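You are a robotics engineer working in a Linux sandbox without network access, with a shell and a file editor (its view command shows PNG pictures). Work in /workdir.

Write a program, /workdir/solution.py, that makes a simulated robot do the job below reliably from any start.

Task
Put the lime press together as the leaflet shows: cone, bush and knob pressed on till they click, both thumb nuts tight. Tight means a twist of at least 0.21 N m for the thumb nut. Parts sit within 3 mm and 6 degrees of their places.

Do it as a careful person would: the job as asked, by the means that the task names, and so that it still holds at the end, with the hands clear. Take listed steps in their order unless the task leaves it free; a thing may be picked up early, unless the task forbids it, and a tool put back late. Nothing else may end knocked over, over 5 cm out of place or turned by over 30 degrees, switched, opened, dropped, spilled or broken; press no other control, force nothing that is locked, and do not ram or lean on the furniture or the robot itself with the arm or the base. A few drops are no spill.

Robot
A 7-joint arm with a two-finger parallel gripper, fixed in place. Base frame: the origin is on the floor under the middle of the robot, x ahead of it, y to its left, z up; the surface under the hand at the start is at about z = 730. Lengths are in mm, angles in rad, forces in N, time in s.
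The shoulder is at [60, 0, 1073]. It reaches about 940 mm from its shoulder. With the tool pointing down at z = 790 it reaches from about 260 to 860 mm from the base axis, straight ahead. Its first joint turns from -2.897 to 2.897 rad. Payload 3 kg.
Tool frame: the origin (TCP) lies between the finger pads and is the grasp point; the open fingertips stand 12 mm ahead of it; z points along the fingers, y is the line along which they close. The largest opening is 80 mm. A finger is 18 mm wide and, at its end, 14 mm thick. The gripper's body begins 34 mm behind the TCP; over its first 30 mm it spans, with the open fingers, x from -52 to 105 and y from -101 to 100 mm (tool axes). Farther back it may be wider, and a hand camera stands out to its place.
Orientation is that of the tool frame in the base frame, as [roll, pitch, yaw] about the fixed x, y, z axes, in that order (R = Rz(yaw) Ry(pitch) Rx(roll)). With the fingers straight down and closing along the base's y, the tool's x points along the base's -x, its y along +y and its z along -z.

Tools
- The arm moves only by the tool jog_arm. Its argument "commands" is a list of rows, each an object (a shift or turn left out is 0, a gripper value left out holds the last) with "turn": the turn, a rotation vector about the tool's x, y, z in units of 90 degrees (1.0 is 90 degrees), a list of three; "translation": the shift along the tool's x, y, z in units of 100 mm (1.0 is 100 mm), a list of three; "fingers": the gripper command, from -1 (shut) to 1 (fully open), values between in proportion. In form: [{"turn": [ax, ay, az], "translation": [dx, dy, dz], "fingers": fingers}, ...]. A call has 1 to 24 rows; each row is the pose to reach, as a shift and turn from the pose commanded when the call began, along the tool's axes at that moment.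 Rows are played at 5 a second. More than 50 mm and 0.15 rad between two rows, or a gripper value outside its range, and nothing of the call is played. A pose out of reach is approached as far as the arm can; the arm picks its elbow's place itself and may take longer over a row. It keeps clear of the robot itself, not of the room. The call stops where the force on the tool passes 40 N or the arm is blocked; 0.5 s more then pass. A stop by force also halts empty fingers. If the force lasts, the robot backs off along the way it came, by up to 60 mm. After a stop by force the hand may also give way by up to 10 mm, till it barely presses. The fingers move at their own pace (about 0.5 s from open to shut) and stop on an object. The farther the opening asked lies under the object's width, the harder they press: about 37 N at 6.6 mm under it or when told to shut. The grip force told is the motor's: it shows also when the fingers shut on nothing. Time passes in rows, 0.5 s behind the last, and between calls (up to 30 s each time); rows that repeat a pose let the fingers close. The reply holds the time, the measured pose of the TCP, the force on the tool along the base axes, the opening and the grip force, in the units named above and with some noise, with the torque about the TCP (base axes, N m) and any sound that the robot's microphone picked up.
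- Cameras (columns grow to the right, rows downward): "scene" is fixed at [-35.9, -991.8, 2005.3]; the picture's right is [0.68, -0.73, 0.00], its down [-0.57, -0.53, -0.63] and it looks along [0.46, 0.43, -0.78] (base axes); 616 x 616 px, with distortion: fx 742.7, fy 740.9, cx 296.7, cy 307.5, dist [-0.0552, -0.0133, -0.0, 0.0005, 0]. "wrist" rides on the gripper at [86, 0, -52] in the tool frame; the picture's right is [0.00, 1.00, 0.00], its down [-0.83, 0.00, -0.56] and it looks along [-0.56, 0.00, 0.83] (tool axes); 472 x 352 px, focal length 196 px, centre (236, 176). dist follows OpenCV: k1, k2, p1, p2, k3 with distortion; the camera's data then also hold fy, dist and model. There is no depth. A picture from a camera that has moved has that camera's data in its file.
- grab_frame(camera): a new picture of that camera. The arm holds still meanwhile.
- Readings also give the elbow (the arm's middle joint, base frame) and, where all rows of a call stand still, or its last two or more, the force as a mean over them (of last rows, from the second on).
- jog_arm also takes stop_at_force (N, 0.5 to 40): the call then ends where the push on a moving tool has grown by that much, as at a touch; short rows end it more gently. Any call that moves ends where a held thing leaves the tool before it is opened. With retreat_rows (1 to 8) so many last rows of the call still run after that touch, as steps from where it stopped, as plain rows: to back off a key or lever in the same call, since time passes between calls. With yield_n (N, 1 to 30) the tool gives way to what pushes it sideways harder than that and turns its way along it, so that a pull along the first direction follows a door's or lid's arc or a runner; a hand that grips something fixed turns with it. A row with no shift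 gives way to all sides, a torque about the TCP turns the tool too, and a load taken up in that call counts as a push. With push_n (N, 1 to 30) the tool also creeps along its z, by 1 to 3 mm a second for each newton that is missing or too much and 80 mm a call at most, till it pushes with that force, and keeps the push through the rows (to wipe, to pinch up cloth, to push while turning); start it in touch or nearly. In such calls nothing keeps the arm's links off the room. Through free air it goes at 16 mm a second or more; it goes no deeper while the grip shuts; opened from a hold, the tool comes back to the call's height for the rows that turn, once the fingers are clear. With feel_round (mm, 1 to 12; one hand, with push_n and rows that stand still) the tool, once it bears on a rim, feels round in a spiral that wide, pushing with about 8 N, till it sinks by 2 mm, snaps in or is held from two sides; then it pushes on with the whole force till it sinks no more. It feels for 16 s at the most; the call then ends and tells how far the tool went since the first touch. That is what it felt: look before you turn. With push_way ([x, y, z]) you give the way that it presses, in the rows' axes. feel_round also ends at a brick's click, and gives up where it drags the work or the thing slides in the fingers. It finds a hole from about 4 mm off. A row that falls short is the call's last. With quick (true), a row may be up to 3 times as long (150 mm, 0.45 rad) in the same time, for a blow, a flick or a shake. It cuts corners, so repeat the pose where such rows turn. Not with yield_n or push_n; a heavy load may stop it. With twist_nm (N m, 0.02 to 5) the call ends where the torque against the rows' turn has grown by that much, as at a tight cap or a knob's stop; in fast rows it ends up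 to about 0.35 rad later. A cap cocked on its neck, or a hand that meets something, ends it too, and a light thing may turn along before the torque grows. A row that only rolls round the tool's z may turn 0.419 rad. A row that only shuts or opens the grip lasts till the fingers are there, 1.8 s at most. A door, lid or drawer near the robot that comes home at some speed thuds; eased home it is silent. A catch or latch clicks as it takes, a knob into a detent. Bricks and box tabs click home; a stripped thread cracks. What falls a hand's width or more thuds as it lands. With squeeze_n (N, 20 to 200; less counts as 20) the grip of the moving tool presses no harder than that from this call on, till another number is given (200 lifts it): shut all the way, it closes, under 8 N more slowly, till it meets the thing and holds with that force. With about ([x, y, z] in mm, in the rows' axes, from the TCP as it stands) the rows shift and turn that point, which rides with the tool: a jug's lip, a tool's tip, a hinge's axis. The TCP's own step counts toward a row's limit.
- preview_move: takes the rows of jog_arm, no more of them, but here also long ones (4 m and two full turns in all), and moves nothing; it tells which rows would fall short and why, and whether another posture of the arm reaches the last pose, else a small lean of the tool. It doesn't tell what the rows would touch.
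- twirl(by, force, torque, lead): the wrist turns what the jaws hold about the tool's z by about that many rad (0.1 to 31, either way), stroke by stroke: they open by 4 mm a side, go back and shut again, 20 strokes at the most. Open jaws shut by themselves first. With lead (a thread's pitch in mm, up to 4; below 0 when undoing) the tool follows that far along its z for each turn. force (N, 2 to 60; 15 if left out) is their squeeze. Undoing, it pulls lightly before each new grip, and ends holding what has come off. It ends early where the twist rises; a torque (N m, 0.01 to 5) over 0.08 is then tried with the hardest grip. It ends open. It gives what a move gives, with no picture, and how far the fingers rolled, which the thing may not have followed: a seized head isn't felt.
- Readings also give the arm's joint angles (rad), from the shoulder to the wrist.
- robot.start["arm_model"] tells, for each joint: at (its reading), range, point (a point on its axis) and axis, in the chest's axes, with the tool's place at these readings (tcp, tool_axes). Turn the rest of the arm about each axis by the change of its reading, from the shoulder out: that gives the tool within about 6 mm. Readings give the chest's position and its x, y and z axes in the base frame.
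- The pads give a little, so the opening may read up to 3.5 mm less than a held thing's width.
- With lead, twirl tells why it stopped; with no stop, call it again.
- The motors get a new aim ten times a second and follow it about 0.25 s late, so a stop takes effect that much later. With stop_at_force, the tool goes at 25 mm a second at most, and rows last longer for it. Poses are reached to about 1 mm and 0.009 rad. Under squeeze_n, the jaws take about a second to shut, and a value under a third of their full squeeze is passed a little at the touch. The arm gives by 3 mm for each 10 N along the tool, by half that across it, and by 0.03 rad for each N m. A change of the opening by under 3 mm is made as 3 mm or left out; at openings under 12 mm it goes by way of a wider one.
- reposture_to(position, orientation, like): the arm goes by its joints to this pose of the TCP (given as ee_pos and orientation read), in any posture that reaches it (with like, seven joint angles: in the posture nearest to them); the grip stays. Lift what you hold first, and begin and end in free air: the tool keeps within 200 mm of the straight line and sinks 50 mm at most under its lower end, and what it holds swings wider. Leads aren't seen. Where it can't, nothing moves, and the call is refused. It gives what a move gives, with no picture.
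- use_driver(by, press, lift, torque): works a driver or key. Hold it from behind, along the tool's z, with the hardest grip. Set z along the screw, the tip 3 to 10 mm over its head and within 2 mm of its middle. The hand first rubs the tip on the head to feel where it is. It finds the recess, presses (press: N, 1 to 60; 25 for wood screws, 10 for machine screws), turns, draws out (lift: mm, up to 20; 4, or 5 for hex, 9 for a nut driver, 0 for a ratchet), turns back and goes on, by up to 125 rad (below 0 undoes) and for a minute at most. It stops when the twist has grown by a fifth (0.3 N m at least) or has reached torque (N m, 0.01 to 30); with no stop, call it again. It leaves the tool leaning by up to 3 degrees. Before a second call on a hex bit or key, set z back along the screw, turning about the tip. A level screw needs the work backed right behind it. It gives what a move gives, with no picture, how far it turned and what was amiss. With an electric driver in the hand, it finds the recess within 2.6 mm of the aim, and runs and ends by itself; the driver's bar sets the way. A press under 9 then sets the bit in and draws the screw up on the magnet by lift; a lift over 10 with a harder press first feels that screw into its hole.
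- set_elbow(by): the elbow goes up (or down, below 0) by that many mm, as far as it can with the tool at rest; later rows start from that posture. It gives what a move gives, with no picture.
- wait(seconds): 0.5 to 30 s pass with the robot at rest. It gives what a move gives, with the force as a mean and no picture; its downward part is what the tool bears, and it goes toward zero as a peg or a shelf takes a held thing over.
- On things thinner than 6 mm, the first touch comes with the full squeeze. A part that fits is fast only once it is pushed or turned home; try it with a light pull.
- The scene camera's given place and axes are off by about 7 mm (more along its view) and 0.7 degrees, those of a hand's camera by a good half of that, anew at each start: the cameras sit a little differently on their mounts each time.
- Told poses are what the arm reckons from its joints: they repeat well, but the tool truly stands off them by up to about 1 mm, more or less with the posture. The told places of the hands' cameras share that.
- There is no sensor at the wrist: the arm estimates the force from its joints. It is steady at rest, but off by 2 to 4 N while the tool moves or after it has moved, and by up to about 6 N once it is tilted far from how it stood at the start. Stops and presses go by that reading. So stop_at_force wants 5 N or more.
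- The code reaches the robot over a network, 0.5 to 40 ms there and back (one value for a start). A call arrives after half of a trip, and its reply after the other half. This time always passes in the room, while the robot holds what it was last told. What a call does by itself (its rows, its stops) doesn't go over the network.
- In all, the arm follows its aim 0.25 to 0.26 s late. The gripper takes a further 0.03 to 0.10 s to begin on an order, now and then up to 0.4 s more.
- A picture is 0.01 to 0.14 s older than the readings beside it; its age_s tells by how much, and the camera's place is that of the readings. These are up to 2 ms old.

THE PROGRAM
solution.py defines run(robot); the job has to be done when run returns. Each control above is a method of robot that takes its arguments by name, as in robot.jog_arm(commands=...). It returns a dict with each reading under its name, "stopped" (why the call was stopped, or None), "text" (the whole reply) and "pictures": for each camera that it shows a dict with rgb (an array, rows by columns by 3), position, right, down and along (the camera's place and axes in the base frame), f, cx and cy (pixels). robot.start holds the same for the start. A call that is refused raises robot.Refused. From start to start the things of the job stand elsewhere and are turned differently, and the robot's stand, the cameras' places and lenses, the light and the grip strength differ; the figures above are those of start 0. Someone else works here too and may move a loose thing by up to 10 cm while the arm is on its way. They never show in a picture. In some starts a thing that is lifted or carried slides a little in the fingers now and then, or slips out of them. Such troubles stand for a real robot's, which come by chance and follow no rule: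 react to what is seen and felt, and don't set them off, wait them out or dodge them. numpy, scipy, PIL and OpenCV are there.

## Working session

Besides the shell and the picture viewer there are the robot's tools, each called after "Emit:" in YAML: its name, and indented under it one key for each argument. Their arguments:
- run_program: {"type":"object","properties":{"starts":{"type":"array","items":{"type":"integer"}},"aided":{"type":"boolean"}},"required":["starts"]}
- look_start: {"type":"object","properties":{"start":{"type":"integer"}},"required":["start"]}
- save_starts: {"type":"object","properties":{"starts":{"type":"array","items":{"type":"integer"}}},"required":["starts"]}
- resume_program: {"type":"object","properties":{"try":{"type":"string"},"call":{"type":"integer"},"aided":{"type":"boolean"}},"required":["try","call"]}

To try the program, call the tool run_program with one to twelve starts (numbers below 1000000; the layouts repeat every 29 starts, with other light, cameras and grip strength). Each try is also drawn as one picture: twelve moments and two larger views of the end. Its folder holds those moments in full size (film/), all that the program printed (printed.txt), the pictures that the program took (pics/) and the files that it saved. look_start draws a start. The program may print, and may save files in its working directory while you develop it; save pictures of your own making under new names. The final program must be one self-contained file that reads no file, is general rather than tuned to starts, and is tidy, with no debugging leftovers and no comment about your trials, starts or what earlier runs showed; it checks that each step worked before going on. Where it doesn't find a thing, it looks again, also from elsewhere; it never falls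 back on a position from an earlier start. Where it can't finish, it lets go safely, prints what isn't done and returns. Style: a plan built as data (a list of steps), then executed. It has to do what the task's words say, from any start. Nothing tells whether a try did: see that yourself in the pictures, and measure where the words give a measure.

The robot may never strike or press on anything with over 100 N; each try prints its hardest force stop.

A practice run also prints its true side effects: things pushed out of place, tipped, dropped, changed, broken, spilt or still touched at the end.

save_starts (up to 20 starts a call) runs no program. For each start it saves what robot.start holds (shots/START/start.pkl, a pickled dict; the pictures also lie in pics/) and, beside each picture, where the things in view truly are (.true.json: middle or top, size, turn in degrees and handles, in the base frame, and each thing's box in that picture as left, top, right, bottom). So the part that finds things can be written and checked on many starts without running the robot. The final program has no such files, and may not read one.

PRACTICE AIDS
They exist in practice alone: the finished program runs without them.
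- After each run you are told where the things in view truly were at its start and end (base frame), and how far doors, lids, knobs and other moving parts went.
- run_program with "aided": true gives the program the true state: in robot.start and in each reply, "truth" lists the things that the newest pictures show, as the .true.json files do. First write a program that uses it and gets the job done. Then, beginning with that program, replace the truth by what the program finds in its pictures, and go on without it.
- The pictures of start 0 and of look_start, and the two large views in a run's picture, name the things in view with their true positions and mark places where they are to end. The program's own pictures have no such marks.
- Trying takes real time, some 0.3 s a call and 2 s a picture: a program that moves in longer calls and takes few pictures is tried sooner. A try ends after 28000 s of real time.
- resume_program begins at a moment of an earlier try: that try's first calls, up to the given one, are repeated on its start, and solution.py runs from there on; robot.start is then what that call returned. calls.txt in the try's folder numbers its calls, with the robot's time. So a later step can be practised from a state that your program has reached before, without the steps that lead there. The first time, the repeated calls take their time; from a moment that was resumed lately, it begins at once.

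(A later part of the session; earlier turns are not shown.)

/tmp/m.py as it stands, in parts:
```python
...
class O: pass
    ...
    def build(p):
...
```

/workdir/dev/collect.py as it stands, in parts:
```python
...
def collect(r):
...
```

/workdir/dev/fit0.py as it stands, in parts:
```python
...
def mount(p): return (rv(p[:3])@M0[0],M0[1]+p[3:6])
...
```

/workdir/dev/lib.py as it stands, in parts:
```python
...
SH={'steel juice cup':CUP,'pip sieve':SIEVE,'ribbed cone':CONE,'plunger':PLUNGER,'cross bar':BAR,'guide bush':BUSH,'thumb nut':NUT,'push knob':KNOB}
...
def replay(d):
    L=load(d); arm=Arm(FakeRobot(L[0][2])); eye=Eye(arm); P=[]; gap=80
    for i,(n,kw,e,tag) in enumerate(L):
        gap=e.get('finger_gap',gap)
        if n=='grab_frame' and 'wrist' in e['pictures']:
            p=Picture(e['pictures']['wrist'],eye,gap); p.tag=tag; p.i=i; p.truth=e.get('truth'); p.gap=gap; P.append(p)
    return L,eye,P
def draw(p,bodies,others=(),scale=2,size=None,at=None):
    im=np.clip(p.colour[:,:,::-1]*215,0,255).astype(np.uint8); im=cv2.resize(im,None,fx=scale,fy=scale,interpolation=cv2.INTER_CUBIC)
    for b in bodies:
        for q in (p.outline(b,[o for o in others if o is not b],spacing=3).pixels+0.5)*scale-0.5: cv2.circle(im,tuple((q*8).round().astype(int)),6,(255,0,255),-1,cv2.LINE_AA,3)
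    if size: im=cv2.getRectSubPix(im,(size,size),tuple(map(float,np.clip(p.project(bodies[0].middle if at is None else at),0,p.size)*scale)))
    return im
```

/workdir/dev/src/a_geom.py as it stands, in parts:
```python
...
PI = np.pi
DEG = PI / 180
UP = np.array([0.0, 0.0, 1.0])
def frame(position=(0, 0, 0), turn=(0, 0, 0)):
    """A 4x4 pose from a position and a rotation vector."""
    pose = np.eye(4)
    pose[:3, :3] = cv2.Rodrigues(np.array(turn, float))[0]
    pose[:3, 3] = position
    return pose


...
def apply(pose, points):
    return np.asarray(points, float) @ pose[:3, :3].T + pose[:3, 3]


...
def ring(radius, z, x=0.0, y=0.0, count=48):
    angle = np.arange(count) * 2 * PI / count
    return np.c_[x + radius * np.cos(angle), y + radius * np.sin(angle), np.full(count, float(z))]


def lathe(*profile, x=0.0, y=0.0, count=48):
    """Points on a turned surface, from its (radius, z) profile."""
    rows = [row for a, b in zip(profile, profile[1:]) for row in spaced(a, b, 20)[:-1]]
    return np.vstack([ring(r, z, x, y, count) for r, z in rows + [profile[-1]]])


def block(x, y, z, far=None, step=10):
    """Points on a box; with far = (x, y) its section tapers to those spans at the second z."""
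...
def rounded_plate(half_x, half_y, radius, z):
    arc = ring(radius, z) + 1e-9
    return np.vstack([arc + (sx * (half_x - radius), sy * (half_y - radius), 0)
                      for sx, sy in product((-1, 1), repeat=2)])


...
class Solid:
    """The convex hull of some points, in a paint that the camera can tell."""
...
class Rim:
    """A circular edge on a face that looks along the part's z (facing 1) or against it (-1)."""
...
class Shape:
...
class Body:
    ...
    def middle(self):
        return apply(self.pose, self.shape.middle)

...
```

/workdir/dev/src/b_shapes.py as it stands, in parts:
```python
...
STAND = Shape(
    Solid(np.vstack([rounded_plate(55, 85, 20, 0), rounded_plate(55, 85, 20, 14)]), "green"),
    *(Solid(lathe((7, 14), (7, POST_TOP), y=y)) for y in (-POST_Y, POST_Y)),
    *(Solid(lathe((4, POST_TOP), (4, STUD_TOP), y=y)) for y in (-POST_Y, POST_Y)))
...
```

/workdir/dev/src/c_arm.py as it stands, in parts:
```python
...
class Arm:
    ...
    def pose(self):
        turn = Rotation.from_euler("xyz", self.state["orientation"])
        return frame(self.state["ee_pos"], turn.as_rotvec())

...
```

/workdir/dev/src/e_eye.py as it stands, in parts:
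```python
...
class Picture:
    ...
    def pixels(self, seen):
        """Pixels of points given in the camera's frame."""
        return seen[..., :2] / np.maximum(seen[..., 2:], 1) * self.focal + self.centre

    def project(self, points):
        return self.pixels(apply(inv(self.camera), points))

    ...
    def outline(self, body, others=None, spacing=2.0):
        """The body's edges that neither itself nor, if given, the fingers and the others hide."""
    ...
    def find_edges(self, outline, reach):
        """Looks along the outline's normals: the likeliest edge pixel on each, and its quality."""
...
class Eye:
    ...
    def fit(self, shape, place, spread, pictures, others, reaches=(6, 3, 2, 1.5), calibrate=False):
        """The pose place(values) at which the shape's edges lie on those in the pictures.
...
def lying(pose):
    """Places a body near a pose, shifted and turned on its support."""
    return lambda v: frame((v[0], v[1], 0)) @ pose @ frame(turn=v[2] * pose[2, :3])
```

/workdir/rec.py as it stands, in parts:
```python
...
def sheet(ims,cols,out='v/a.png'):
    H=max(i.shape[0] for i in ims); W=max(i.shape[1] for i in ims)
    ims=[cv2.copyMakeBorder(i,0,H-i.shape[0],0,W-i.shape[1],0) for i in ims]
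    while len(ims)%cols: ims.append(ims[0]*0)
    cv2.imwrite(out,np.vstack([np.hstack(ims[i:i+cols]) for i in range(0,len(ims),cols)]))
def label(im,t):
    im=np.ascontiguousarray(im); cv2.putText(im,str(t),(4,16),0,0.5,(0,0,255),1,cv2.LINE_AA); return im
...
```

Emit:
run_program:
  starts: [0,1,3,5,7,9,15,19,20,23,25,27]
  aided: true

```text
start 0: the program ran to its end; ended at 95 s after 66 calls; force stops 0; side effects: none; picture: runs/017_start0/film.png
truly, at the start (base frame, mm): steel juice cup middle [790.0, 101.0, 772.0], turned -76.0 degrees; pip sieve middle [501.0, -40.0, 754.0], turned -179.0 degrees; plunger middle [785.0, -29.0, 804.0], turned 93.0 degrees; cross bar middle [723.0, -309.0, 748.0], turned 86.0 degrees; ribbed cone middle [569.0, 231.0, 760.0], turned 178.0 degrees; guide bush middle [428.0, -171.0, 740.0], turned -152.0 degrees; thumb nut middle [549.0, -474.0, 750.0], turned -176.0 degrees; thumb nut middle [682.0, -506.0, 750.0], turned -124.0 degrees; push knob middle [518.0, -400.0, 757.0], turned -106.0 degrees
truly, at the end (base frame, mm): steel juice cup middle [790.0, 101.0, 772.0], turned -76.0 degrees; pip sieve middle [501.0, -40.0, 754.0], turned -179.0 degrees; plunger middle [785.0, -29.0, 804.0], turned 93.0 degrees; cross bar middle [723.0, -309.0, 748.0], turned 86.0 degrees; ribbed cone middle [569.0, 231.0, 760.0], turned 178.0 degrees; guide bush middle [428.0, -171.0, 740.0], turned -152.0 degrees; thumb nut middle [549.0, -474.0, 750.0], turned -176.0 degrees; thumb nut middle [682.0, -506.0, 750.0], turned -124.0 degrees; push knob middle [518.0, -400.0, 757.0], turned -106.0 degrees; press stand middle [682.0, -100.0, 829.0], turned -90.0 degrees; white board middle [662.0, -100.0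, 742.0], turned -90.0 degrees
stand [0.64, 0.09] [ 675.39 -104.79  742.  ]
site [682.11 -99.45 742.  ] -0.12022774263713264 mount [ 84.73   2.17 -57.58] 0.2764380390705058
9 parts

start 1: the program ran to its end; ended at 95 s after 65 calls; force stops 0; side effects: none; picture: runs/017_start1/film.png
truly, at the start (base frame, mm): steel juice cup middle [523.0, 636.0, 772.0], turned -64.0 degrees; pip sieve middle [407.0, 498.0, 754.0], turned -163.0 degrees; plunger middle [373.0, 697.0, 804.0], turned 172.0 degrees; cross bar middle [755.0, 328.0, 748.0], turned -26.0 degrees; ribbed cone middle [368.0, 395.0, 760.0], turned -153.0 degrees; guide bush middle [672.0, 176.0, 752.0], turned 149.0 degrees; thumb nut middle [572.0, 291.0, 750.0], turned -132.0 degrees; thumb nut middle [877.0, 223.0, 750.0], turned -86.0 degrees; push knob middle [790.0, 118.0, 757.0], turned 155.0 degrees; press stand middle [588.0, 447.0, 829.0], turned -45.0 degrees; white board middle [574.0, 433.0, 742.0], turned -45.0 degrees
truly, at the end (base frame, mm): steel juice cup middle [523.0, 636.0, 772.0], turned -64.0 degrees; pip sieve middle [407.0, 498.0, 754.0], turned -163.0 degrees; plunger middle [373.0, 697.0, 804.0], turned 172.0 degrees; cross bar middle [755.0, 328.0, 748.0], turned -26.0 degrees; ribbed cone middle [368.0, 395.0, 760.0], turned -153.0 degrees; guide bush middle [672.0, 176.0, 752.0], turned 149.0 degrees; thumb nut middle [572.0, 291.0, 750.0], turned -132.0 degrees; thumb nut middle [877.0, 223.0, 750.0], turned -86.0 degrees; push knob middle [790.0, 118.0, 757.0], turned 155.0 degrees; press stand middle [588.0, 447.0, 829.0], turned -45.0 degrees; white board middle [574.0, 433.0, 742.0], turned -45.0 degrees
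stand [0.68, 0.08] [593.18 447.33 742.  ]
site [588.61 447.51 742.  ] 45.078012411617394 mount [ 87.86   0.43 -48.87] 0.37214215498376146
9 parts

start 3: the program ran to its end; ended at 88 s after 65 calls; force stops 0; side effects: none; picture: runs/017_start3/film.png
truly, at the start (base frame, mm): steel juice cup middle [375.0, 781.0, 772.0], turned -40.0 degrees; pip sieve middle [426.0, 362.0, 754.0], turned -159.0 degrees; plunger middle [342.0, 651.0, 804.0], turned 136.0 degrees; cross bar middle [757.0, 377.0, 748.0], turned 78.0 degrees; ribbed cone middle [312.0, 460.0, 760.0], turned 93.0 degrees; guide bush middle [625.0, 218.0, 752.0], turned -151.0 degrees; thumb nut middle [363.0, 427.0, 750.0], turned 119.0 degrees; thumb nut middle [890.0, 243.0, 750.0], turned -22.0 degrees; push knob middle [750.0, 106.0, 757.0], turned 46.0 degrees; press stand middle [588.0, 447.0, 829.0], turned -45.0 degrees; white board middle [574.0, 433.0, 742.0], turned -45.0 degrees
truly, at the end (base frame, mm): steel juice cup middle [375.0, 781.0, 772.0], turned -40.0 degrees; pip sieve middle [426.0, 362.0, 754.0], turned -159.0 degrees; plunger middle [342.0, 651.0, 804.0], turned 136.0 degrees; cross bar middle [757.0, 377.0, 748.0], turned 78.0 degrees; ribbed cone middle [312.0, 460.0, 760.0], turned 93.0 degrees; guide bush middle [625.0, 218.0, 752.0], turned -151.0 degrees; thumb nut middle [363.0, 427.0, 750.0], turned 119.0 degrees; thumb nut middle [890.0, 243.0, 750.0], turned -22.0 degrees; push knob middle [750.0, 106.0, 757.0], turned 46.0 degrees; press stand middle [588.0, 447.0, 829.0], turned -45.0 degrees; white board middle [574.0, 433.0, 742.0], turned -45.0 degrees
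stand [0.4, 0.04] [588.05 439.12 742.  ]
site [588.98 446.82 742.  ] 44.990471909146905 mount [ 91.02   0.69 -61.49] 0.42762855379543135
9 parts

start 5: the program ran to its end; ended at 100 s after 65 calls; force stops 0; side effects: none; picture: runs/017_start5/film.png
truly, at the start (base frame, mm): steel juice cup middle [367.0, 690.0, 772.0], turned 122.0 degrees; pip sieve middle [209.0, 752.0, 754.0], turned -89.0 degrees; plunger middle [383.0, 810.0, 804.0], turned -153.0 degrees; cross bar middle [688.0, 516.0, 748.0], turned -53.0 degrees; ribbed cone middle [241.0, 576.0, 760.0], turned -99.0 degrees; guide bush middle [430.0, 433.0, 752.0], turned 148.0 degrees; thumb nut middle [580.0, 207.0, 750.0], turned -157.0 degrees; thumb nut middle [655.0, 400.0, 750.0], turned 173.0 degrees; push knob middle [496.0, 380.0, 757.0], turned 43.0 degrees
truly, at the end (base frame, mm): steel juice cup middle [367.0, 690.0, 772.0], turned 122.0 degrees; pip sieve middle [209.0, 752.0, 754.0], turned -89.0 degrees; plunger middle [383.0, 810.0, 804.0], turned -153.0 degrees; cross bar middle [688.0, 516.0, 748.0], turned -53.0 degrees; ribbed cone middle [241.0, 576.0, 760.0], turned -99.0 degrees; guide bush middle [430.0, 433.0, 752.0], turned 148.0 degrees; thumb nut middle [580.0, 207.0, 750.0], turned -157.0 degrees; thumb nut middle [655.0, 400.0, 750.0], turned 173.0 degrees; push knob middle [496.0, 380.0, 757.0], turned 43.0 degrees; press stand middle [517.0, 518.0, 829.0], turned -45.0 degrees; white board middle [503.0, 504.0, 742.0], turned -45.0 degrees
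stand [0.55, 0.05, 0.03] [509.75 508.66 742.  ]
site [517.64 517.32 742.  ] 44.95061149307954 mount [ 87.05  -3.03 -61.73] 0.28740245284200794
9 parts

start 7: the program ran to its end; ended at 94 s after 66 calls; force stops 0; side effects: none; picture: runs/017_start7/film.png
truly, at the start (base frame, mm): steel juice cup middle [727.0, 340.0, 772.0], turned 57.0 degrees; pip sieve middle [596.0, 271.0, 754.0], turned -7.0 degrees; plunger middle [694.0, 138.0, 804.0], turned -151.0 degrees; cross bar middle [752.0, -290.0, 748.0], turned -90.0 degrees; ribbed cone middle [523.0, 179.0, 760.0], turned -167.0 degrees; guide bush middle [464.0, -89.0, 744.0], turned 87.0 degrees; thumb nut middle [522.0, 40.0, 750.0], turned -174.0 degrees; thumb nut middle [690.0, -297.0, 750.0], turned -117.0 degrees; push knob middle [596.0, -435.0, 757.0], turned 51.0 degrees
truly, at the end (base frame, mm): steel juice cup middle [727.0, 340.0, 772.0], turned 57.0 degrees; pip sieve middle [596.0, 271.0, 754.0], turned -7.0 degrees; plunger middle [694.0, 138.0, 804.0], turned -151.0 degrees; cross bar middle [752.0, -290.0, 748.0], turned -90.0 degrees; ribbed cone middle [523.0, 179.0, 760.0], turned -167.0 degrees; guide bush middle [464.0, -89.0, 744.0], turned 87.0 degrees; thumb nut middle [522.0, 40.0, 750.0], turned -174.0 degrees; thumb nut middle [690.0, -297.0, 750.0], turned -117.0 degrees; push knob middle [596.0, -435.0, 757.0], turned 51.0 degrees; press stand middle [682.0, -50.0, 829.0], turned -90.0 degrees; white board middle [662.0, -50.0, 742.0], turned -90.0 degrees
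stand [0.64, 0.08] [681.5  -46.11 742.  ]
site [681.65 -49.33 742.  ] 0.0879706800546723 mount [ 82.29  -1.8  -51.1 ] 0.24660184228122745
9 parts

start 9: the program ran to its end; ended at 94 s after 66 calls; force stops 0; side effects: none; picture: runs/017_start9/film.png
truly, at the start (base frame, mm): steel juice cup middle [803.0, -150.0, 772.0], turned 176.0 degrees; pip sieve middle [611.0, 145.0, 754.0], turned 145.0 degrees; plunger middle [805.0, 171.0, 804.0], turned 36.0 degrees; cross bar middle [708.0, -267.0, 748.0], turned -179.0 degrees; ribbed cone middle [499.0, -38.0, 760.0], turned -134.0 degrees; guide bush middle [432.0, -251.0, 740.0], turned -137.0 degrees; thumb nut middle [541.0, -291.0, 750.0], turned -95.0 degrees; thumb nut middle [749.0, -526.0, 750.0], turned -131.0 degrees; push knob middle [590.0, -373.0, 757.0], turned -20.0 degrees
truly, at the end (base frame, mm): steel juice cup middle [803.0, -150.0, 772.0], turned 176.0 degrees; pip sieve middle [611.0, 145.0, 754.0], turned 145.0 degrees; plunger middle [805.0, 171.0, 804.0], turned 36.0 degrees; cross bar middle [708.0, -267.0, 748.0], turned -179.0 degrees; ribbed cone middle [499.0, -38.0, 760.0], turned -134.0 degrees; guide bush middle [432.0, -251.0, 740.0], turned -137.0 degrees; thumb nut middle [541.0, -291.0, 750.0], turned -95.0 degrees; thumb nut middle [749.0, -526.0, 750.0], turned -131.0 degrees; push knob middle [590.0, -373.0, 757.0], turned -20.0 degrees; press stand middle [682.0, -150.0, 829.0], turned -90.0 degrees; white board middle [662.0, -150.0, 742.0], turned -90.0 degrees
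stand [0.52, 0.06] [ 676.24 -149.27  742.  ]
site [ 681.44 -151.    742.  ] -0.030732745178137916 mount [ 84.27   2.88 -57.27] 0.36643734536101646
9 parts

start 15: the program ran to its end; ended at 99 s after 71 calls; force stops 0; side effects: none; picture: runs/017_start15/film.png
truly, at the start (base frame, mm): steel juice cup middle [785.0, 207.0, 772.0], turned 74.0 degrees; pip sieve middle [622.0, 152.0, 754.0], turned -15.0 degrees; plunger middle [710.0, 254.0, 804.0], turned 5.0 degrees; cross bar middle [774.0, -261.0, 748.0], turned 61.0 degrees; ribbed cone middle [554.0, 25.0, 760.0], turned -3.0 degrees; guide bush middle [584.0, -109.0, 752.0], turned -88.0 degrees; thumb nut middle [471.0, 153.0, 743.0], turned 103.0 degrees; thumb nut middle [675.0, -206.0, 750.0], turned 64.0 degrees; push knob middle [527.0, -362.0, 757.0], turned 124.0 degrees; press stand middle [682.0, 0.0, 829.0], turned -90.0 degrees; white board middle [662.0, 0.0, 742.0], turned -90.0 degrees
truly, at the end (base frame, mm): steel juice cup middle [785.0, 207.0, 772.0], turned 74.0 degrees; pip sieve middle [622.0, 152.0, 754.0], turned -15.0 degrees; plunger middle [710.0, 254.0, 804.0], turned 5.0 degrees; cross bar middle [774.0, -261.0, 748.0], turned 61.0 degrees; ribbed cone middle [554.0, 25.0, 760.0], turned -3.0 degrees; guide bush middle [584.0, -109.0, 752.0], turned -88.0 degrees; thumb nut middle [471.0, 153.0, 743.0], turned 103.0 degrees; thumb nut middle [675.0, -206.0, 750.0], turned 64.0 degrees; push knob middle [527.0, -362.0, 757.0], turned 124.0 degrees; press stand middle [682.0, 0.0, 829.0], turned -90.0 degrees; white board middle [662.0, 0.0, 742.0], turned -90.0 degrees
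stand [0.66, 0.07] [678.75  -4.11 742.  ]
site [682.13  -0.06 742.  ] -0.02194184462540922 mount [ 83.7    2.14 -51.06] 0.36366837143284664
9 parts

start 19: the program ran to its end; ended at 88 s after 65 calls; force stops 0; side effects: none; picture: runs/017_start19/film.png
truly, at the start (base frame, mm): steel juice cup middle [757.0, 336.0, 772.0], turned -40.0 degrees; pip sieve middle [546.0, -152.0, 754.0], turned -67.0 degrees; plunger middle [729.0, 132.0, 804.0], turned -134.0 degrees; cross bar middle [661.0, -292.0, 748.0], turned 60.0 degrees; ribbed cone middle [539.0, 111.0, 760.0], turned 55.0 degrees; guide bush middle [542.0, 8.0, 752.0], turned -26.0 degrees; thumb nut middle [470.0, -37.0, 742.0], turned 116.0 degrees; thumb nut middle [806.0, -362.0, 750.0], turned 170.0 degrees; push knob middle [623.0, -458.0, 757.0], turned -96.0 degrees; press stand middle [682.0, -50.0, 829.0], turned -90.0 degrees; white board middle [662.0, -50.0, 742.0], turned -90.0 degrees
truly, at the end (base frame, mm): steel juice cup middle [757.0, 336.0, 772.0], turned -40.0 degrees; pip sieve middle [546.0, -152.0, 754.0], turned -67.0 degrees; plunger middle [729.0, 132.0, 804.0], turned -134.0 degrees; cross bar middle [661.0, -292.0, 748.0], turned 60.0 degrees; ribbed cone middle [539.0, 111.0, 760.0], turned 55.0 degrees; guide bush middle [542.0, 8.0, 752.0], turned -26.0 degrees; thumb nut middle [470.0, -37.0, 742.0], turned 116.0 degrees; thumb nut middle [806.0, -362.0, 750.0], turned 170.0 degrees; push knob middle [623.0, -458.0, 757.0], turned -96.0 degrees; press stand middle [682.0, -50.0, 829.0], turned -90.0 degrees; white board middle [662.0, -50.0, 742.0], turned -90.0 degrees
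stand [0.71, 0.08] [685.84 -54.71 742.  ]
site [683.17 -49.35 742.  ] 0.08212231676960485 mount [ 86.71   1.53 -53.78] 0.29382862980172475
9 parts

start 20: the program ran to its end; ended at 83 s after 63 calls; force stops 0; side effects: none; picture: runs/017_start20/film.png
truly, at the start (base frame, mm): steel juice cup middle [403.0, 796.0, 772.0], turned 173.0 degrees; pip sieve middle [534.0, 385.0, 754.0], turned -110.0 degrees; plunger middle [462.0, 693.0, 804.0], turned -30.0 degrees; cross bar middle [843.0, 362.0, 748.0], turned -45.0 degrees; ribbed cone middle [302.0, 668.0, 760.0], turned 49.0 degrees; guide bush middle [797.0, 250.0, 752.0], turned 13.0 degrees; thumb nut middle [819.0, 184.0, 750.0], turned -20.0 degrees; thumb nut middle [771.0, 310.0, 750.0], turned 143.0 degrees; push knob middle [680.0, 227.0, 757.0], turned -125.0 degrees
truly, at the end (base frame, mm): steel juice cup middle [403.0, 796.0, 772.0], turned 173.0 degrees; pip sieve middle [534.0, 385.0, 754.0], turned -110.0 degrees; plunger middle [462.0, 693.0, 804.0], turned -30.0 degrees; cross bar middle [843.0, 362.0, 748.0], turned -45.0 degrees; ribbed cone middle [302.0, 668.0, 760.0], turned 49.0 degrees; guide bush middle [797.0, 250.0, 752.0], turned 13.0 degrees; thumb nut middle [819.0, 184.0, 750.0], turned -20.0 degrees; thumb nut middle [771.0, 310.0, 750.0], turned 143.0 degrees; push knob middle [680.0, 227.0, 757.0], turned -125.0 degrees; press stand middle [623.0, 483.0, 829.0], turned -45.0 degrees; white board middle [609.0, 468.0, 742.0], turned -45.0 degrees
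stand [0.63, 0.06] [616.9  483.16 742.  ]
site [623.79 481.94 742.  ] 45.036312923768456 mount [ 87.53  -5.11 -52.42] 0.32403410579894604
9 parts

start 23: the program ran to its end; ended at 89 s after 65 calls; force stops 0; side effects: none; picture: runs/017_start23/film.png
truly, at the start (base frame, mm): steel juice cup middle [363.0, 826.0, 772.0], turned -128.0 degrees; pip sieve middle [271.0, 639.0, 754.0], turned -79.0 degrees; plunger middle [336.0, 712.0, 804.0], turned -24.0 degrees; cross bar middle [684.0, 352.0, 748.0], turned -177.0 degrees; ribbed cone middle [399.0, 454.0, 760.0], turned -42.0 degrees; guide bush middle [642.0, 188.0, 752.0], turned 10.0 degrees; thumb nut middle [433.0, 359.0, 750.0], turned -68.0 degrees; thumb nut middle [754.0, 263.0, 750.0], turned -52.0 degrees; push knob middle [411.0, 225.0, 745.0], turned 112.0 degrees
truly, at the end (base frame, mm): steel juice cup middle [363.0, 826.0, 772.0], turned -128.0 degrees; pip sieve middle [271.0, 639.0, 754.0], turned -79.0 degrees; plunger middle [336.0, 712.0, 804.0], turned -24.0 degrees; cross bar middle [684.0, 352.0, 748.0], turned -177.0 degrees; ribbed cone middle [399.0, 454.0, 760.0], turned -42.0 degrees; guide bush middle [642.0, 188.0, 752.0], turned 10.0 degrees; thumb nut middle [433.0, 359.0, 750.0], turned -68.0 degrees; thumb nut middle [754.0, 263.0, 750.0], turned -52.0 degrees; push knob middle [411.0, 225.0, 745.0], turned 112.0 degrees; press stand middle [553.0, 482.0, 829.0], turned -45.0 degrees; white board middle [539.0, 468.0, 742.0], turned -45.0 degrees
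stand [0.72, 0.09] [547.63 484.03 742.  ]
site [552.35 481.94 742.  ] 44.957463132726495 mount [ 85.35  -0.85 -53.77] 0.2791543048872384
9 parts

start 25: the program crashed; ended at 46 s after 35 calls; force stops 0; side effects: none; picture: runs/017_start25/film.png
truly, at the start (base frame, mm): steel juice cup middle [765.0, 327.0, 772.0], turned 156.0 degrees; pip sieve middle [562.0, 88.0, 754.0], turned -29.0 degrees; plunger middle [786.0, 151.0, 804.0], turned 71.0 degrees; cross bar middle [768.0, -376.0, 748.0], turned -156.0 degrees; ribbed cone middle [661.0, 332.0, 760.0], turned 79.0 degrees; guide bush middle [513.0, -176.0, 744.0], turned 87.0 degrees; thumb nut middle [520.0, -91.0, 742.0], turned -95.0 degrees; thumb nut middle [849.0, -195.0, 750.0], turned 67.0 degrees; push knob middle [574.0, -384.0, 757.0], turned -15.0 degrees; press stand middle [732.0, -50.0, 829.0], turned -90.0 degrees; white board middle [712.0, -50.0, 742.0], turned -90.0 degrees
truly, at the end (base frame, mm): steel juice cup middle [765.0, 327.0, 772.0], turned 156.0 degrees; pip sieve middle [562.0, 88.0, 754.0], turned -29.0 degrees; plunger middle [786.0, 151.0, 804.0], turned 71.0 degrees; cross bar middle [768.0, -376.0, 748.0], turned -156.0 degrees; ribbed cone middle [661.0, 332.0, 760.0], turned 79.0 degrees; guide bush middle [513.0, -176.0, 744.0], turned 87.0 degrees; thumb nut middle [520.0, -91.0, 742.0], turned -95.0 degrees; thumb nut middle [849.0, -195.0, 750.0], turned 67.0 degrees; push knob middle [574.0, -384.0, 757.0], turned -15.0 degrees; press stand middle [732.0, -50.0, 829.0], turned -90.0 degrees; white board middle [712.0, -50.0, 742.0], turned -90.0 degrees; press leaflet middle [760.0, -705.0, 863.0], turned -90.0 degrees
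stand [0.64, 0.07] [725.47 -46.81 742.  ]
site [731.83 -50.46 742.  ] -0.03411424072363179 mount [ 82.8   -5.19 -52.88] 0.4264093120085415
9 parts
Traceback (most recent call last):
  File "solution.py", line 748, in run
    try: collect(r)
         ~~~~~~~^^^
  File "solution.py", line 793, in collect
    taken.append(heading(-a.goal[:3,0])); mv.travel(a); snap(b.name)
                                          ~~~~~~~~~^^^
  File "solution.py", line 460, in travel
    rise, sink, posture = self.route(approach.posture)
                          ~~~~~~~~~~^^^^^^^^^^^^^^^^^^
  File "solution.py", line 456, in route
    raise Trouble("there is no free way for the arm")
<run_path>.Trouble: there is no free way for the arm

start 27: the program ran to its end; ended at 91 s after 67 calls; force stops 0; side effects: none; picture: runs/017_start27/film.png
truly, at the start (base frame, mm): steel juice cup middle [605.0, -519.0, 772.0], turned -108.0 degrees; pip sieve middle [523.0, -374.0, 754.0], turned -102.0 degrees; plunger middle [708.0, -373.0, 804.0], turned -89.0 degrees; cross bar middle [264.0, -767.0, 748.0], turned -50.0 degrees; ribbed cone middle [605.0, -245.0, 760.0], turned 74.0 degrees; guide bush middle [63.0, -701.0, 752.0], turned 96.0 degrees; thumb nut middle [115.0, -652.0, 750.0], turned -77.0 degrees; thumb nut middle [288.0, -661.0, 750.0], turned 122.0 degrees; push knob middle [95.0, -757.0, 757.0], turned -173.0 degrees; press stand middle [412.0, -553.0, 829.0], turned -135.0 degrees; white board middle [397.0, -539.0, 742.0], turned -135.0 degrees
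truly, at the end (base frame, mm): steel juice cup middle [605.0, -519.0, 772.0], turned -108.0 degrees; pip sieve middle [523.0, -374.0, 754.0], turned -102.0 degrees; plunger middle [708.0, -373.0, 804.0], turned -89.0 degrees; cross bar middle [264.0, -767.0, 748.0], turned -50.0 degrees; ribbed cone middle [605.0, -245.0, 760.0], turned 74.0 degrees; guide bush middle [63.0, -701.0, 752.0], turned 96.0 degrees; thumb nut middle [115.0, -652.0, 750.0], turned -77.0 degrees; thumb nut middle [288.0, -661.0, 750.0], turned 122.0 degrees; push knob middle [95.0, -757.0, 757.0], turned -173.0 degrees; press stand middle [412.0, -553.0, 829.0], turned -135.0 degrees; white board middle [397.0, -539.0, 742.0], turned -135.0 degrees
stand [0.65, 0.07] [ 416.09 -560.53  742.  ]
site [ 411.52 -553.69  742.  ] -44.91843119635729 mount [ 89.78  -1.42 -52.02] 0.42798638309500103
9 parts
```

```bash
cd /workdir
cat > /tmp/t3.py <<'EOF'
exec(open('/workdir/dev/lib.py').read())
ims=[]
for s,name in ((0,'guide bush'),(7,'guide bush'),(15,'thumb nut'),(19,'thumb nut'),(23,'push knob'),(9,'guide bush')):
    L,eye,P=replay(f'runs/017_start{s}')
    t=[t for p in P for t in p.truth if t['name']==name and t['tilt']>0][0]
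    for p in P:
        if p.tag==name and norm(p.project(np.array(t['centre']))-p.centre)<25:
            ims.append(label(draw(p,[],scale=4,size=280,at=np.array(t['centre'])),f'{s} {t["tilt"]}'))
sheet(ims,4)
EOF
python3 /tmp/t3.py
```

```text
(no output)
```

View /workdir/v/a.png

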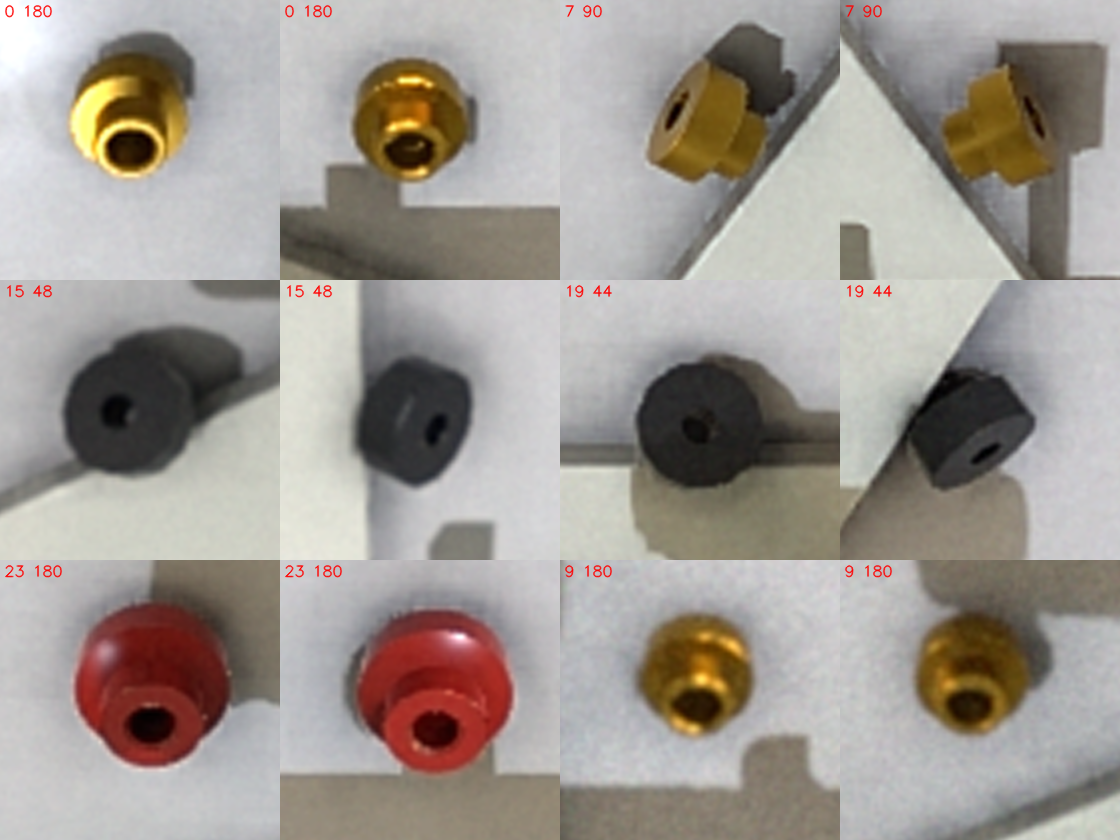

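```bash
cd /workdir && cat >> dev/lib.py <<'EOF'
STANDS={0:(682,-100,0),1:(588.4,446.9,45),3:(588.4,446.9,45),5:(517.7,517.6,45),7:(682,-50,0),9:(682,-150,0),15:(682,0,0),19:(682,-50,0),20:(623.7,482.2,45),23:(553,482.2,45),25:(732,-50,0),27:(411.6,-553,-45)}
def calib(s,tags=('first','survey','cal'),z=.01):
    L,eye,P=replay(f'runs/017_start{s}'); x,y,a=STANDS[s]; s0=frame((x,y,742),a*DEG*UP)
    site=eye.fit(STAND,lambda v:frame(v[:3])@s0@frame(turn=v[3]*UP),(10,10,z,.05),[p for p in P if p.tag in tags],[],reaches=(12,8,5,3,2,1.5,1.5),calibrate=True)
    return eye,P,site
def truths(P):
    d={}
    for p in P:
        for t in p.truth or []: d[(t['name'],tuple(t['centre']))]=t
    return list(d.values())
from scipy.spatial import cKDTree
def dimfit(build,dims,items,rounds=4,reach=2,verbose=True):
    """build(**dims)->Shape; dims name->(value,sd); items: (pictures, pose, others, placer, spread)"""
    names=list(dims); x0=np.array([dims[k][0] for k in names],float); sd=np.array([dims[k][1] for k in names],float); x=x0.copy(); poses=[it[1] for it in items]
    for r in range(rounds):
        mk=lambda x:build(**dict(zip(names,x))); sh=mk(x); shs=[mk(x+0.3*e) for e in np.eye(len(x))]; H=np.diag(1/sd**2); g=(x-x0)/sd**2; allm=[]
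        for k,(pics,_,others,placer,spread) in enumerate(items):
            eye=pics[0].eye; poses[k]=T=eye.fit(sh,placer(poses[k]),spread,pics,others,reaches=(4,reach,1.5) if r==0 else (1.5,)); Js=[];ms=[];ws=[];Ps=[]
            for p in pics:
                o=p.outline(Body(sh,T),others)
                if len(o.points)<5: continue
                e,q=p.find_edges(o,reach); m=((o.pixels-e)*o.normals).sum(1)-eye.bleed*(o.paints!='hole'); J=[]
                for s2 in shs:
                    o2=p.outline(Body(s2,T),None,spacing=0.7); d,i=cKDTree(np.c_[o2.pixels,3*o2.normals]).query(np.c_[o.pixels,3*o.normals]); J.append(np.where(d<2,((o2.pixels[i]-o.pixels)*o.normals).sum(1)/0.3,0))
                Pj=[((p.project(apply(placer(T)(0.01*s),o.points))-o.pixels)*o.normals).sum(1)/0.01 for s in np.diag(spread)]
                Js.append(np.transpose(J+Pj)); ms.append(m); ws.append(3*q/(1+(m/0.5)**2)); allm+=list(m[q>.5])
            if not Js: continue
            J=np.vstack(Js); m=np.concatenate(ms); w=np.concatenate(ws); n=len(x); A=J.T*w@J; b=J.T@(w*m); Ai=inv(A[n:,n:]+np.eye(len(spread)))
            H+=A[:n,:n]-A[:n,n:]@Ai@A[n:,:n]; g+=b[:n]-A[:n,n:]@Ai@b[n:]
        x=x-np.linalg.solve(H,g)
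    if verbose: print({k:round(float(v),2) for k,v in zip(names,x)},'mad',round(float(np.median(np.abs(allm))),3))
    return mk(x),poses
EOF
cat > /tmp/t4.py <<'EOF'
exec(open('/workdir/dev/lib.py').read())
eye,P,site=calib(7); C=[p for p in P if p.tag=='cal']; b=Body(STAND,site)
sheet([draw(C[1],[b],scale=3)[:800,300:1100],draw(C[4],[b],scale=3)[:800,300:1100]],2)
for s in STANDS:
    eye,P,site=calib(s,z=3); m1=eye.mount[:3,3]; z=site[2,3]
    eye,P,site=calib(s); out=[]
    for p in P:
        if p.tag in('cal','survey'): T=eye.fit(STAND,lying(site),(3,3,.02),[p],[],reaches=(2,1.5)); out.append(norm((T-site)[:2,3]))
    print(s,site[:2,3]-STANDS[s][:2],round(z,1),eye.mount[:3,3],m1,round(eye.bleed,2),np.array(out),round(P[0].grain,4))
EOF
python3 /tmp/t4.py
```

```text
0 [0.11 0.54] 744.5 [ 84.7    2.21 -57.59] [ 84.61   2.19 -60.1 ] 0.27 [1.69 0.5  0.92 0.65 0.2  0.13 0.41 0.27 0.55 0.5  0.15] 0.004
1 [0.21 0.61] 739.3 [ 87.85   0.44 -48.87] [ 87.96   0.45 -46.23] 0.37 [1.07 0.15 0.79 0.62 0.37 0.27 0.21 0.19 0.31 0.4  0.38] 0.0071
3 [ 0.58 -0.08] 742.2 [ 91.03   0.7  -61.49] [ 91.     0.7  -61.74] 0.43 [0.19 0.34 0.69 0.45 0.2  0.27 0.45 0.12 0.26 0.14 0.44] 0.0061
5 [-0.06 -0.28] 742.6 [ 87.05  -3.03 -61.73] [ 87.03  -3.03 -62.34] 0.29 [0.41 0.12 0.76 0.4  0.22 0.3  0.24 0.49 0.27 0.14 0.03] 0.0032
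7 [-0.35  0.68] 743.0 [ 82.27  -1.8  -51.12] [ 82.24  -1.79 -52.14] 0.25 [0.75 0.75 0.31 0.37 0.47 0.53 0.23 0.15 0.13 0.6  0.26] 0.0036
9 [-0.56 -1.  ] 740.5 [ 84.26   2.88 -57.28] [ 84.32   2.9  -55.76] 0.37 [0.66 0.48 0.6  0.42 0.23 0.27 0.11 0.78 0.2  0.28 0.17] 0.0064
15 [ 0.13 -0.06] 742.4 [ 83.69   2.14 -51.07] [ 83.67   2.15 -51.46] 0.36 [0.54 0.29 0.31 0.52 0.22 0.24 0.21 0.21 0.22 0.2  0.06] 0.0031
19 [1.18 0.65] 743.6 [ 86.71   1.53 -53.78] [ 86.65   1.52 -55.32] 0.29 [1.05 0.12 0.33 0.11 0.11 0.53 0.09 0.65 0.51 0.22 0.11] 0.0039
20 [ 0.09 -0.26] 742.1 [ 87.51  -5.1  -52.43] [ 87.51  -5.1  -52.53] 0.32 [0.6  0.59 0.26 0.78 0.16 0.52 0.42 0.15 0.21 0.02 0.14] 0.0045
23 [-0.65 -0.26] 740.1 [ 85.35  -0.84 -53.78] [ 85.44  -0.84 -51.93] 0.28 [0.51 0.43 1.03 0.3  0.72 0.18 0.17 0.46 0.18 0.79 1.21] 0.0031
25 [-0.17 -0.46] 743.3 [ 82.8   -5.17 -52.88] [ 82.75  -5.17 -54.13] 0.42 [0.5  0.19 0.46 0.16 0.1  0.2  0.17 0.22 0.37 0.05 0.28] 0.0052
27 [-0.08 -0.69] 739.9 [ 89.77  -1.41 -52.02] [ 89.86  -1.4  -49.96] 0.43 [1.02 0.2  0.22 0.28 0.3  0.48 0.53 0.24 0.36 0.69 0.85] 0.0035
```

View /workdir/v/a.png

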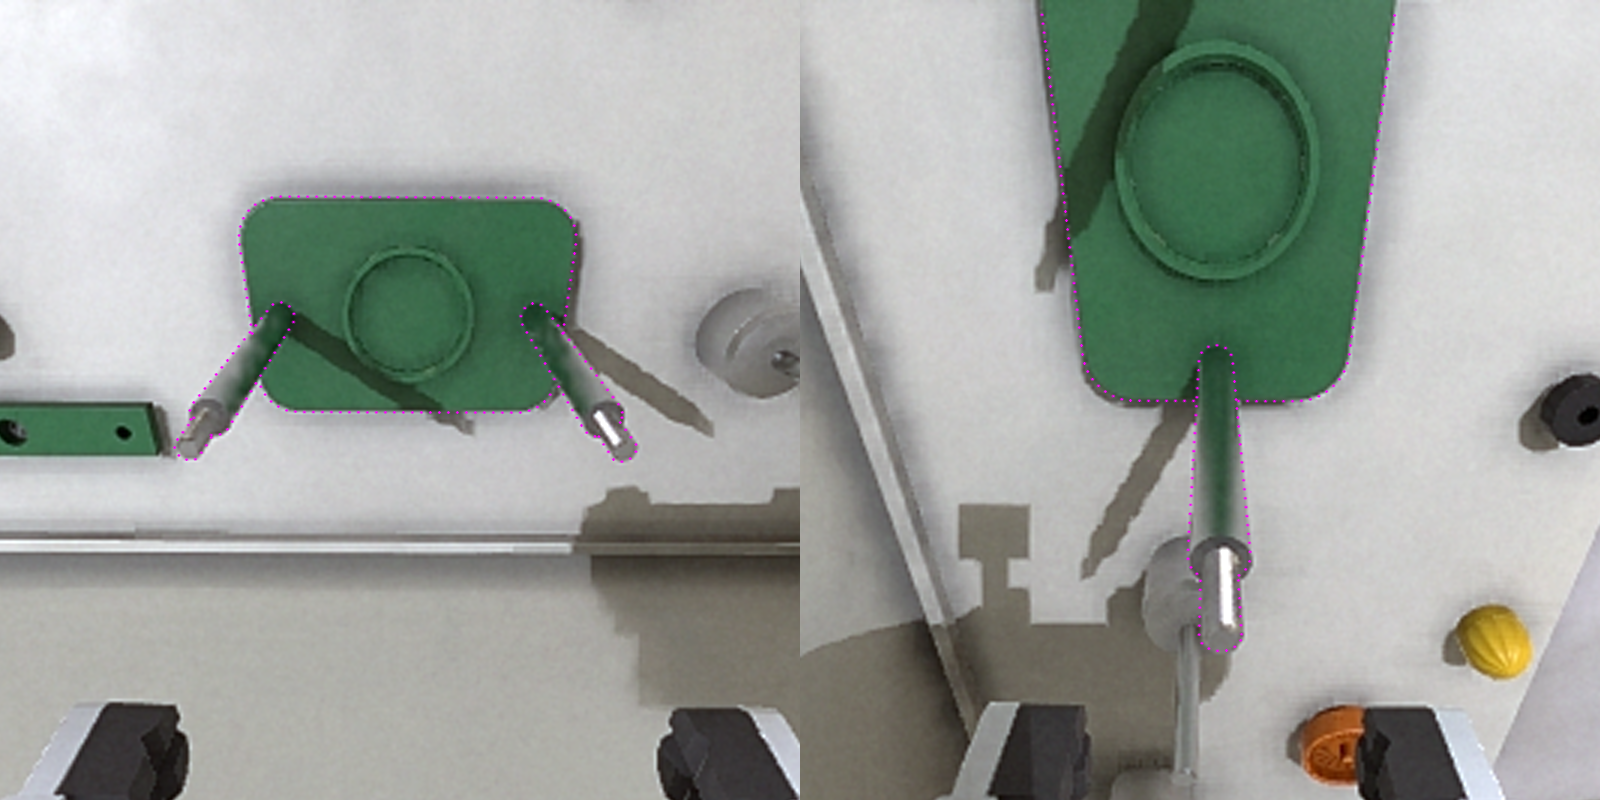

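```bash
cd /workdir && cat > /tmp/t5.py <<'EOF'
exec(open('/workdir/dev/lib.py').read())
L,eye,P=replay('runs/017_start0')
print([round(float(norm(p.hand[:3,3]-L[p.i-1][2]['ee_pos'])),2) for p in P[:14]], [L[p.i][2]['pictures']['wrist']['age_s'] for p in P[:8]])
D={s:calib(s) for s in STANDS}
def stand(h,r,ch,z0,pr,zs,sr,sc,py,top):
    return Shape(Solid(np.vstack([rounded_plate(55-ch,85-ch,r-ch,0),rounded_plate(55,85,r,z0),rounded_plate(55,85,r,h-ch),rounded_plate(55-ch,85-ch,r-ch,h)]),'green'),
     *(Solid(lathe((pr,14),(pr,zs),y=y)) for y in (-py,py)),*(Solid(lathe((sr,zs),(sr,top-sc),(sr-sc,top),y=y)) for y in (-py,py)))
dimfit(stand,dict(h=(14,.01),r=(20,2),ch=(1,1),z0=(1,1),pr=(7,1),zs=(150,2),sr=(4,1),sc=(.5,.5),py=(68,1),top=(175,.01)),[([p for p in P if p.tag=='cal'],site,[],lying,(3,3,.02)) for eye,P,site in D.values()])
def items(name,pred=lambda t:t['tilt']==0):
    out=[]
    for s,(eye,P,site) in D.items():
        T=truths(P); B=[Body(SH[t['name']],frame(np.array(t['centre'])-SH[t['name']].middle,(t['yaw']+90)*DEG*UP)) if t['name'] in SH else None for t in T]
        for t,b in zip(T,B):
            if t['name']==name and pred(t):
                pics=[p for p in P if p.tag==name and norm(p.project(b.middle)-p.centre)<25]; pose=b.pose.copy(); pose[2,3]=742
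                if t['tilt']==180: pose=frame((*t['centre'][:2],730+2*b.shape.middle[2]),(PI,0,0))
                if pics: out.append((pics,pose,[o for o in B if o and o is not b]+[Body(STAND,site)],lying,(3,3,.05 if name=='cross bar' else 1e-4)))
    return out
R={}
R['cup']=dimfit(lambda r0,r1,r2,z1,b:Shape(Solid(lathe((r0,0),(r1,z1))),Solid(lathe((r2,z1),(r2,60))),rims=[Rim(ring(b,60))]),dict(r0=(28.5,2),r1=(28.5,2),r2=(29,1),z1=(57,1),b=(25.3,1)),items('steel juice cup'))
R['sieve']=dimfit(lambda r0,z0,r1,r2,b:Shape(Solid(lathe((r0,0),(r0,z0)),'orange'),Solid(lathe((r1,z0),(r2,24)),'orange')),dict(r0=(24.2,1),z0=(8,2),r1=(29,1),r2=(29,1),b=(0,1)),items('pip sieve'))
R['cone']=dimfit(lambda a,b,c,d,e,f:Shape(Solid(lathe((a,0),(b,9),(c,17),(d,25),(e,32),(f,36)),'gold')),dict(a=(18,1),b=(18,1),c=(18,1),d=(15,2),e=(9.5,2),f=(3,2)),items('ribbed cone'))
R['plunger']=dimfit(lambda a,b,z,c,r,ch:Shape(Solid(lathe((a,0),(b,z-c),(b-c,z))),Solid(lathe((r,z),(r,125-ch),(r-ch,125)))),dict(a=(24.3,1),b=(24.3,1),z=(42,3),c=(3,2),r=(5,1),ch=(1,1)),items('plunger'))
R['bar']=dimfit(lambda w,l,a,b:Shape(Solid(block((-w,w),(-l,l),(0,12)),'green'),rims=[Rim(ring(r,12,y=y)) for r,y in ((a,-68),(b,0),(a,68))]),dict(w=(16,1),l=(85,1),a=(4.7,1),b=(9.1,1)),items('cross bar'))
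R['bush']=dimfit(lambda a,z,r,b:Shape(Solid(lathe((a,0),(a,z)),'gold'),Solid(lathe((r,z),(r,21)),'gold'),rims=[Rim(ring(b,21)),Rim(ring(b,0),-1)]),dict(a=(8.1,1),z=(10,1),r=(14,1),b=(5.6,1)),items('guide bush',lambda t:t['tilt'] in(0,180)))
R['nut']=dimfit(lambda a,z,r,b:Shape(Solid(lathe((a,0),(a,z)),'dark'),Solid(lathe((r,z),(r,17)),'dark'),rims=[Rim(ring(b,17))]),dict(a=(9,.5),z=(4,2),r=(14.7,1),b=(4.5,1)),items('thumb nut'))
R['knob']=dimfit(lambda a,z0,z1,z2,r,t,b:Shape(Solid(lathe((a,0),(a,z0)),'red'),Solid(lathe((a,z0),(r,z1),(r,z2),(t,31)),'red'),rims=[Rim(ring(b,0),-1)]),dict(a=(10,1),z0=(9,1),z1=(14,2),z2=(24.3,2),r=(19,1),t=(12,2),b=(5,1)),items('push knob',lambda t:t['tilt'] in(0,180)))
ims=[]
for k,name in zip(R,('steel juice cup','pip sieve','ribbed cone','plunger','cross bar','guide bush','thumb nut','push knob')):
    I=items(name,lambda t:t['tilt'] in(0,180))
    for j in (3,4):
        ims.append(draw(I[j][0][j%2],[Body(R[k][0],R[k][1][j])],scale=4 if k not in('plunger','bar') else 2.5,size=300))
sheet(ims,4)
EOF
python3 /tmp/t5.py
```

```text
Still running in the background as job /tmp/bash_jobs.1000/66f7858803ff (pid 2698).
```

View /workdir/v/a.png

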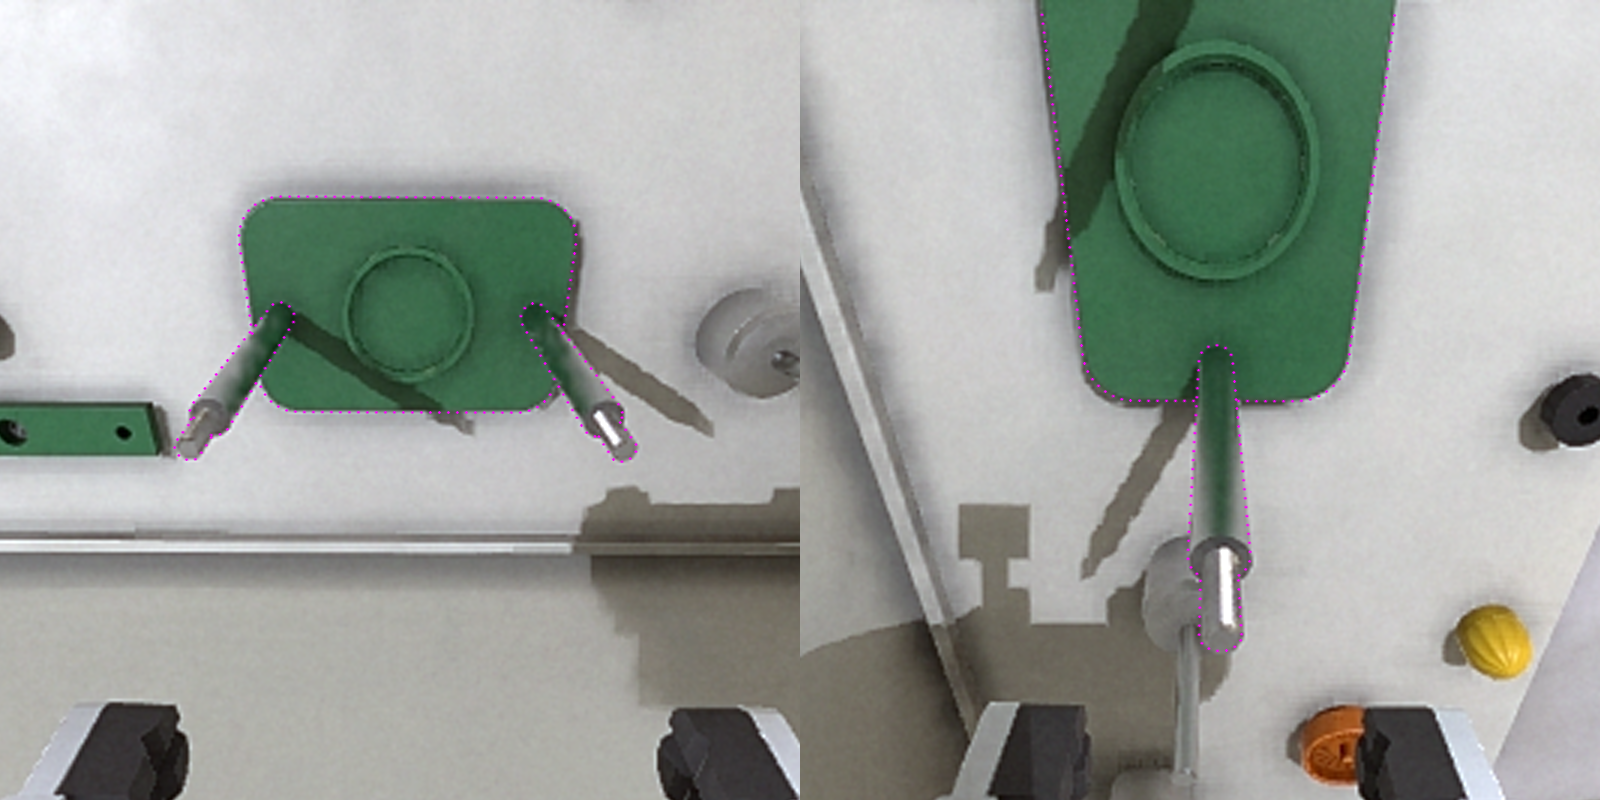

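```bash
cat /tmp/bash_jobs.1000/66f7858803ff/stdout; free -m; ps aux --sort=-%mem | head -4 | cut -c1-150
```

```text
               total        used        free      shared  buff/cache   available
Mem:            3984         270        3806          13          63        3714
Swap:              0           0           0
USER       PID %CPU %MEM    VSZ   RSS TTY      STAT START   TIME COMMAND
root         1  0.2  0.3  65008 12988 ?        S<Ll Dec25   0:11 /process_api --firecracker-init --addr 0.0.0.0:2024 --max-ws-buffer-size 32768 --bloc
agent     2836  0.0  0.1   7112  4204 ?        R    00:13   0:00 ps aux --sort=-%mem
```

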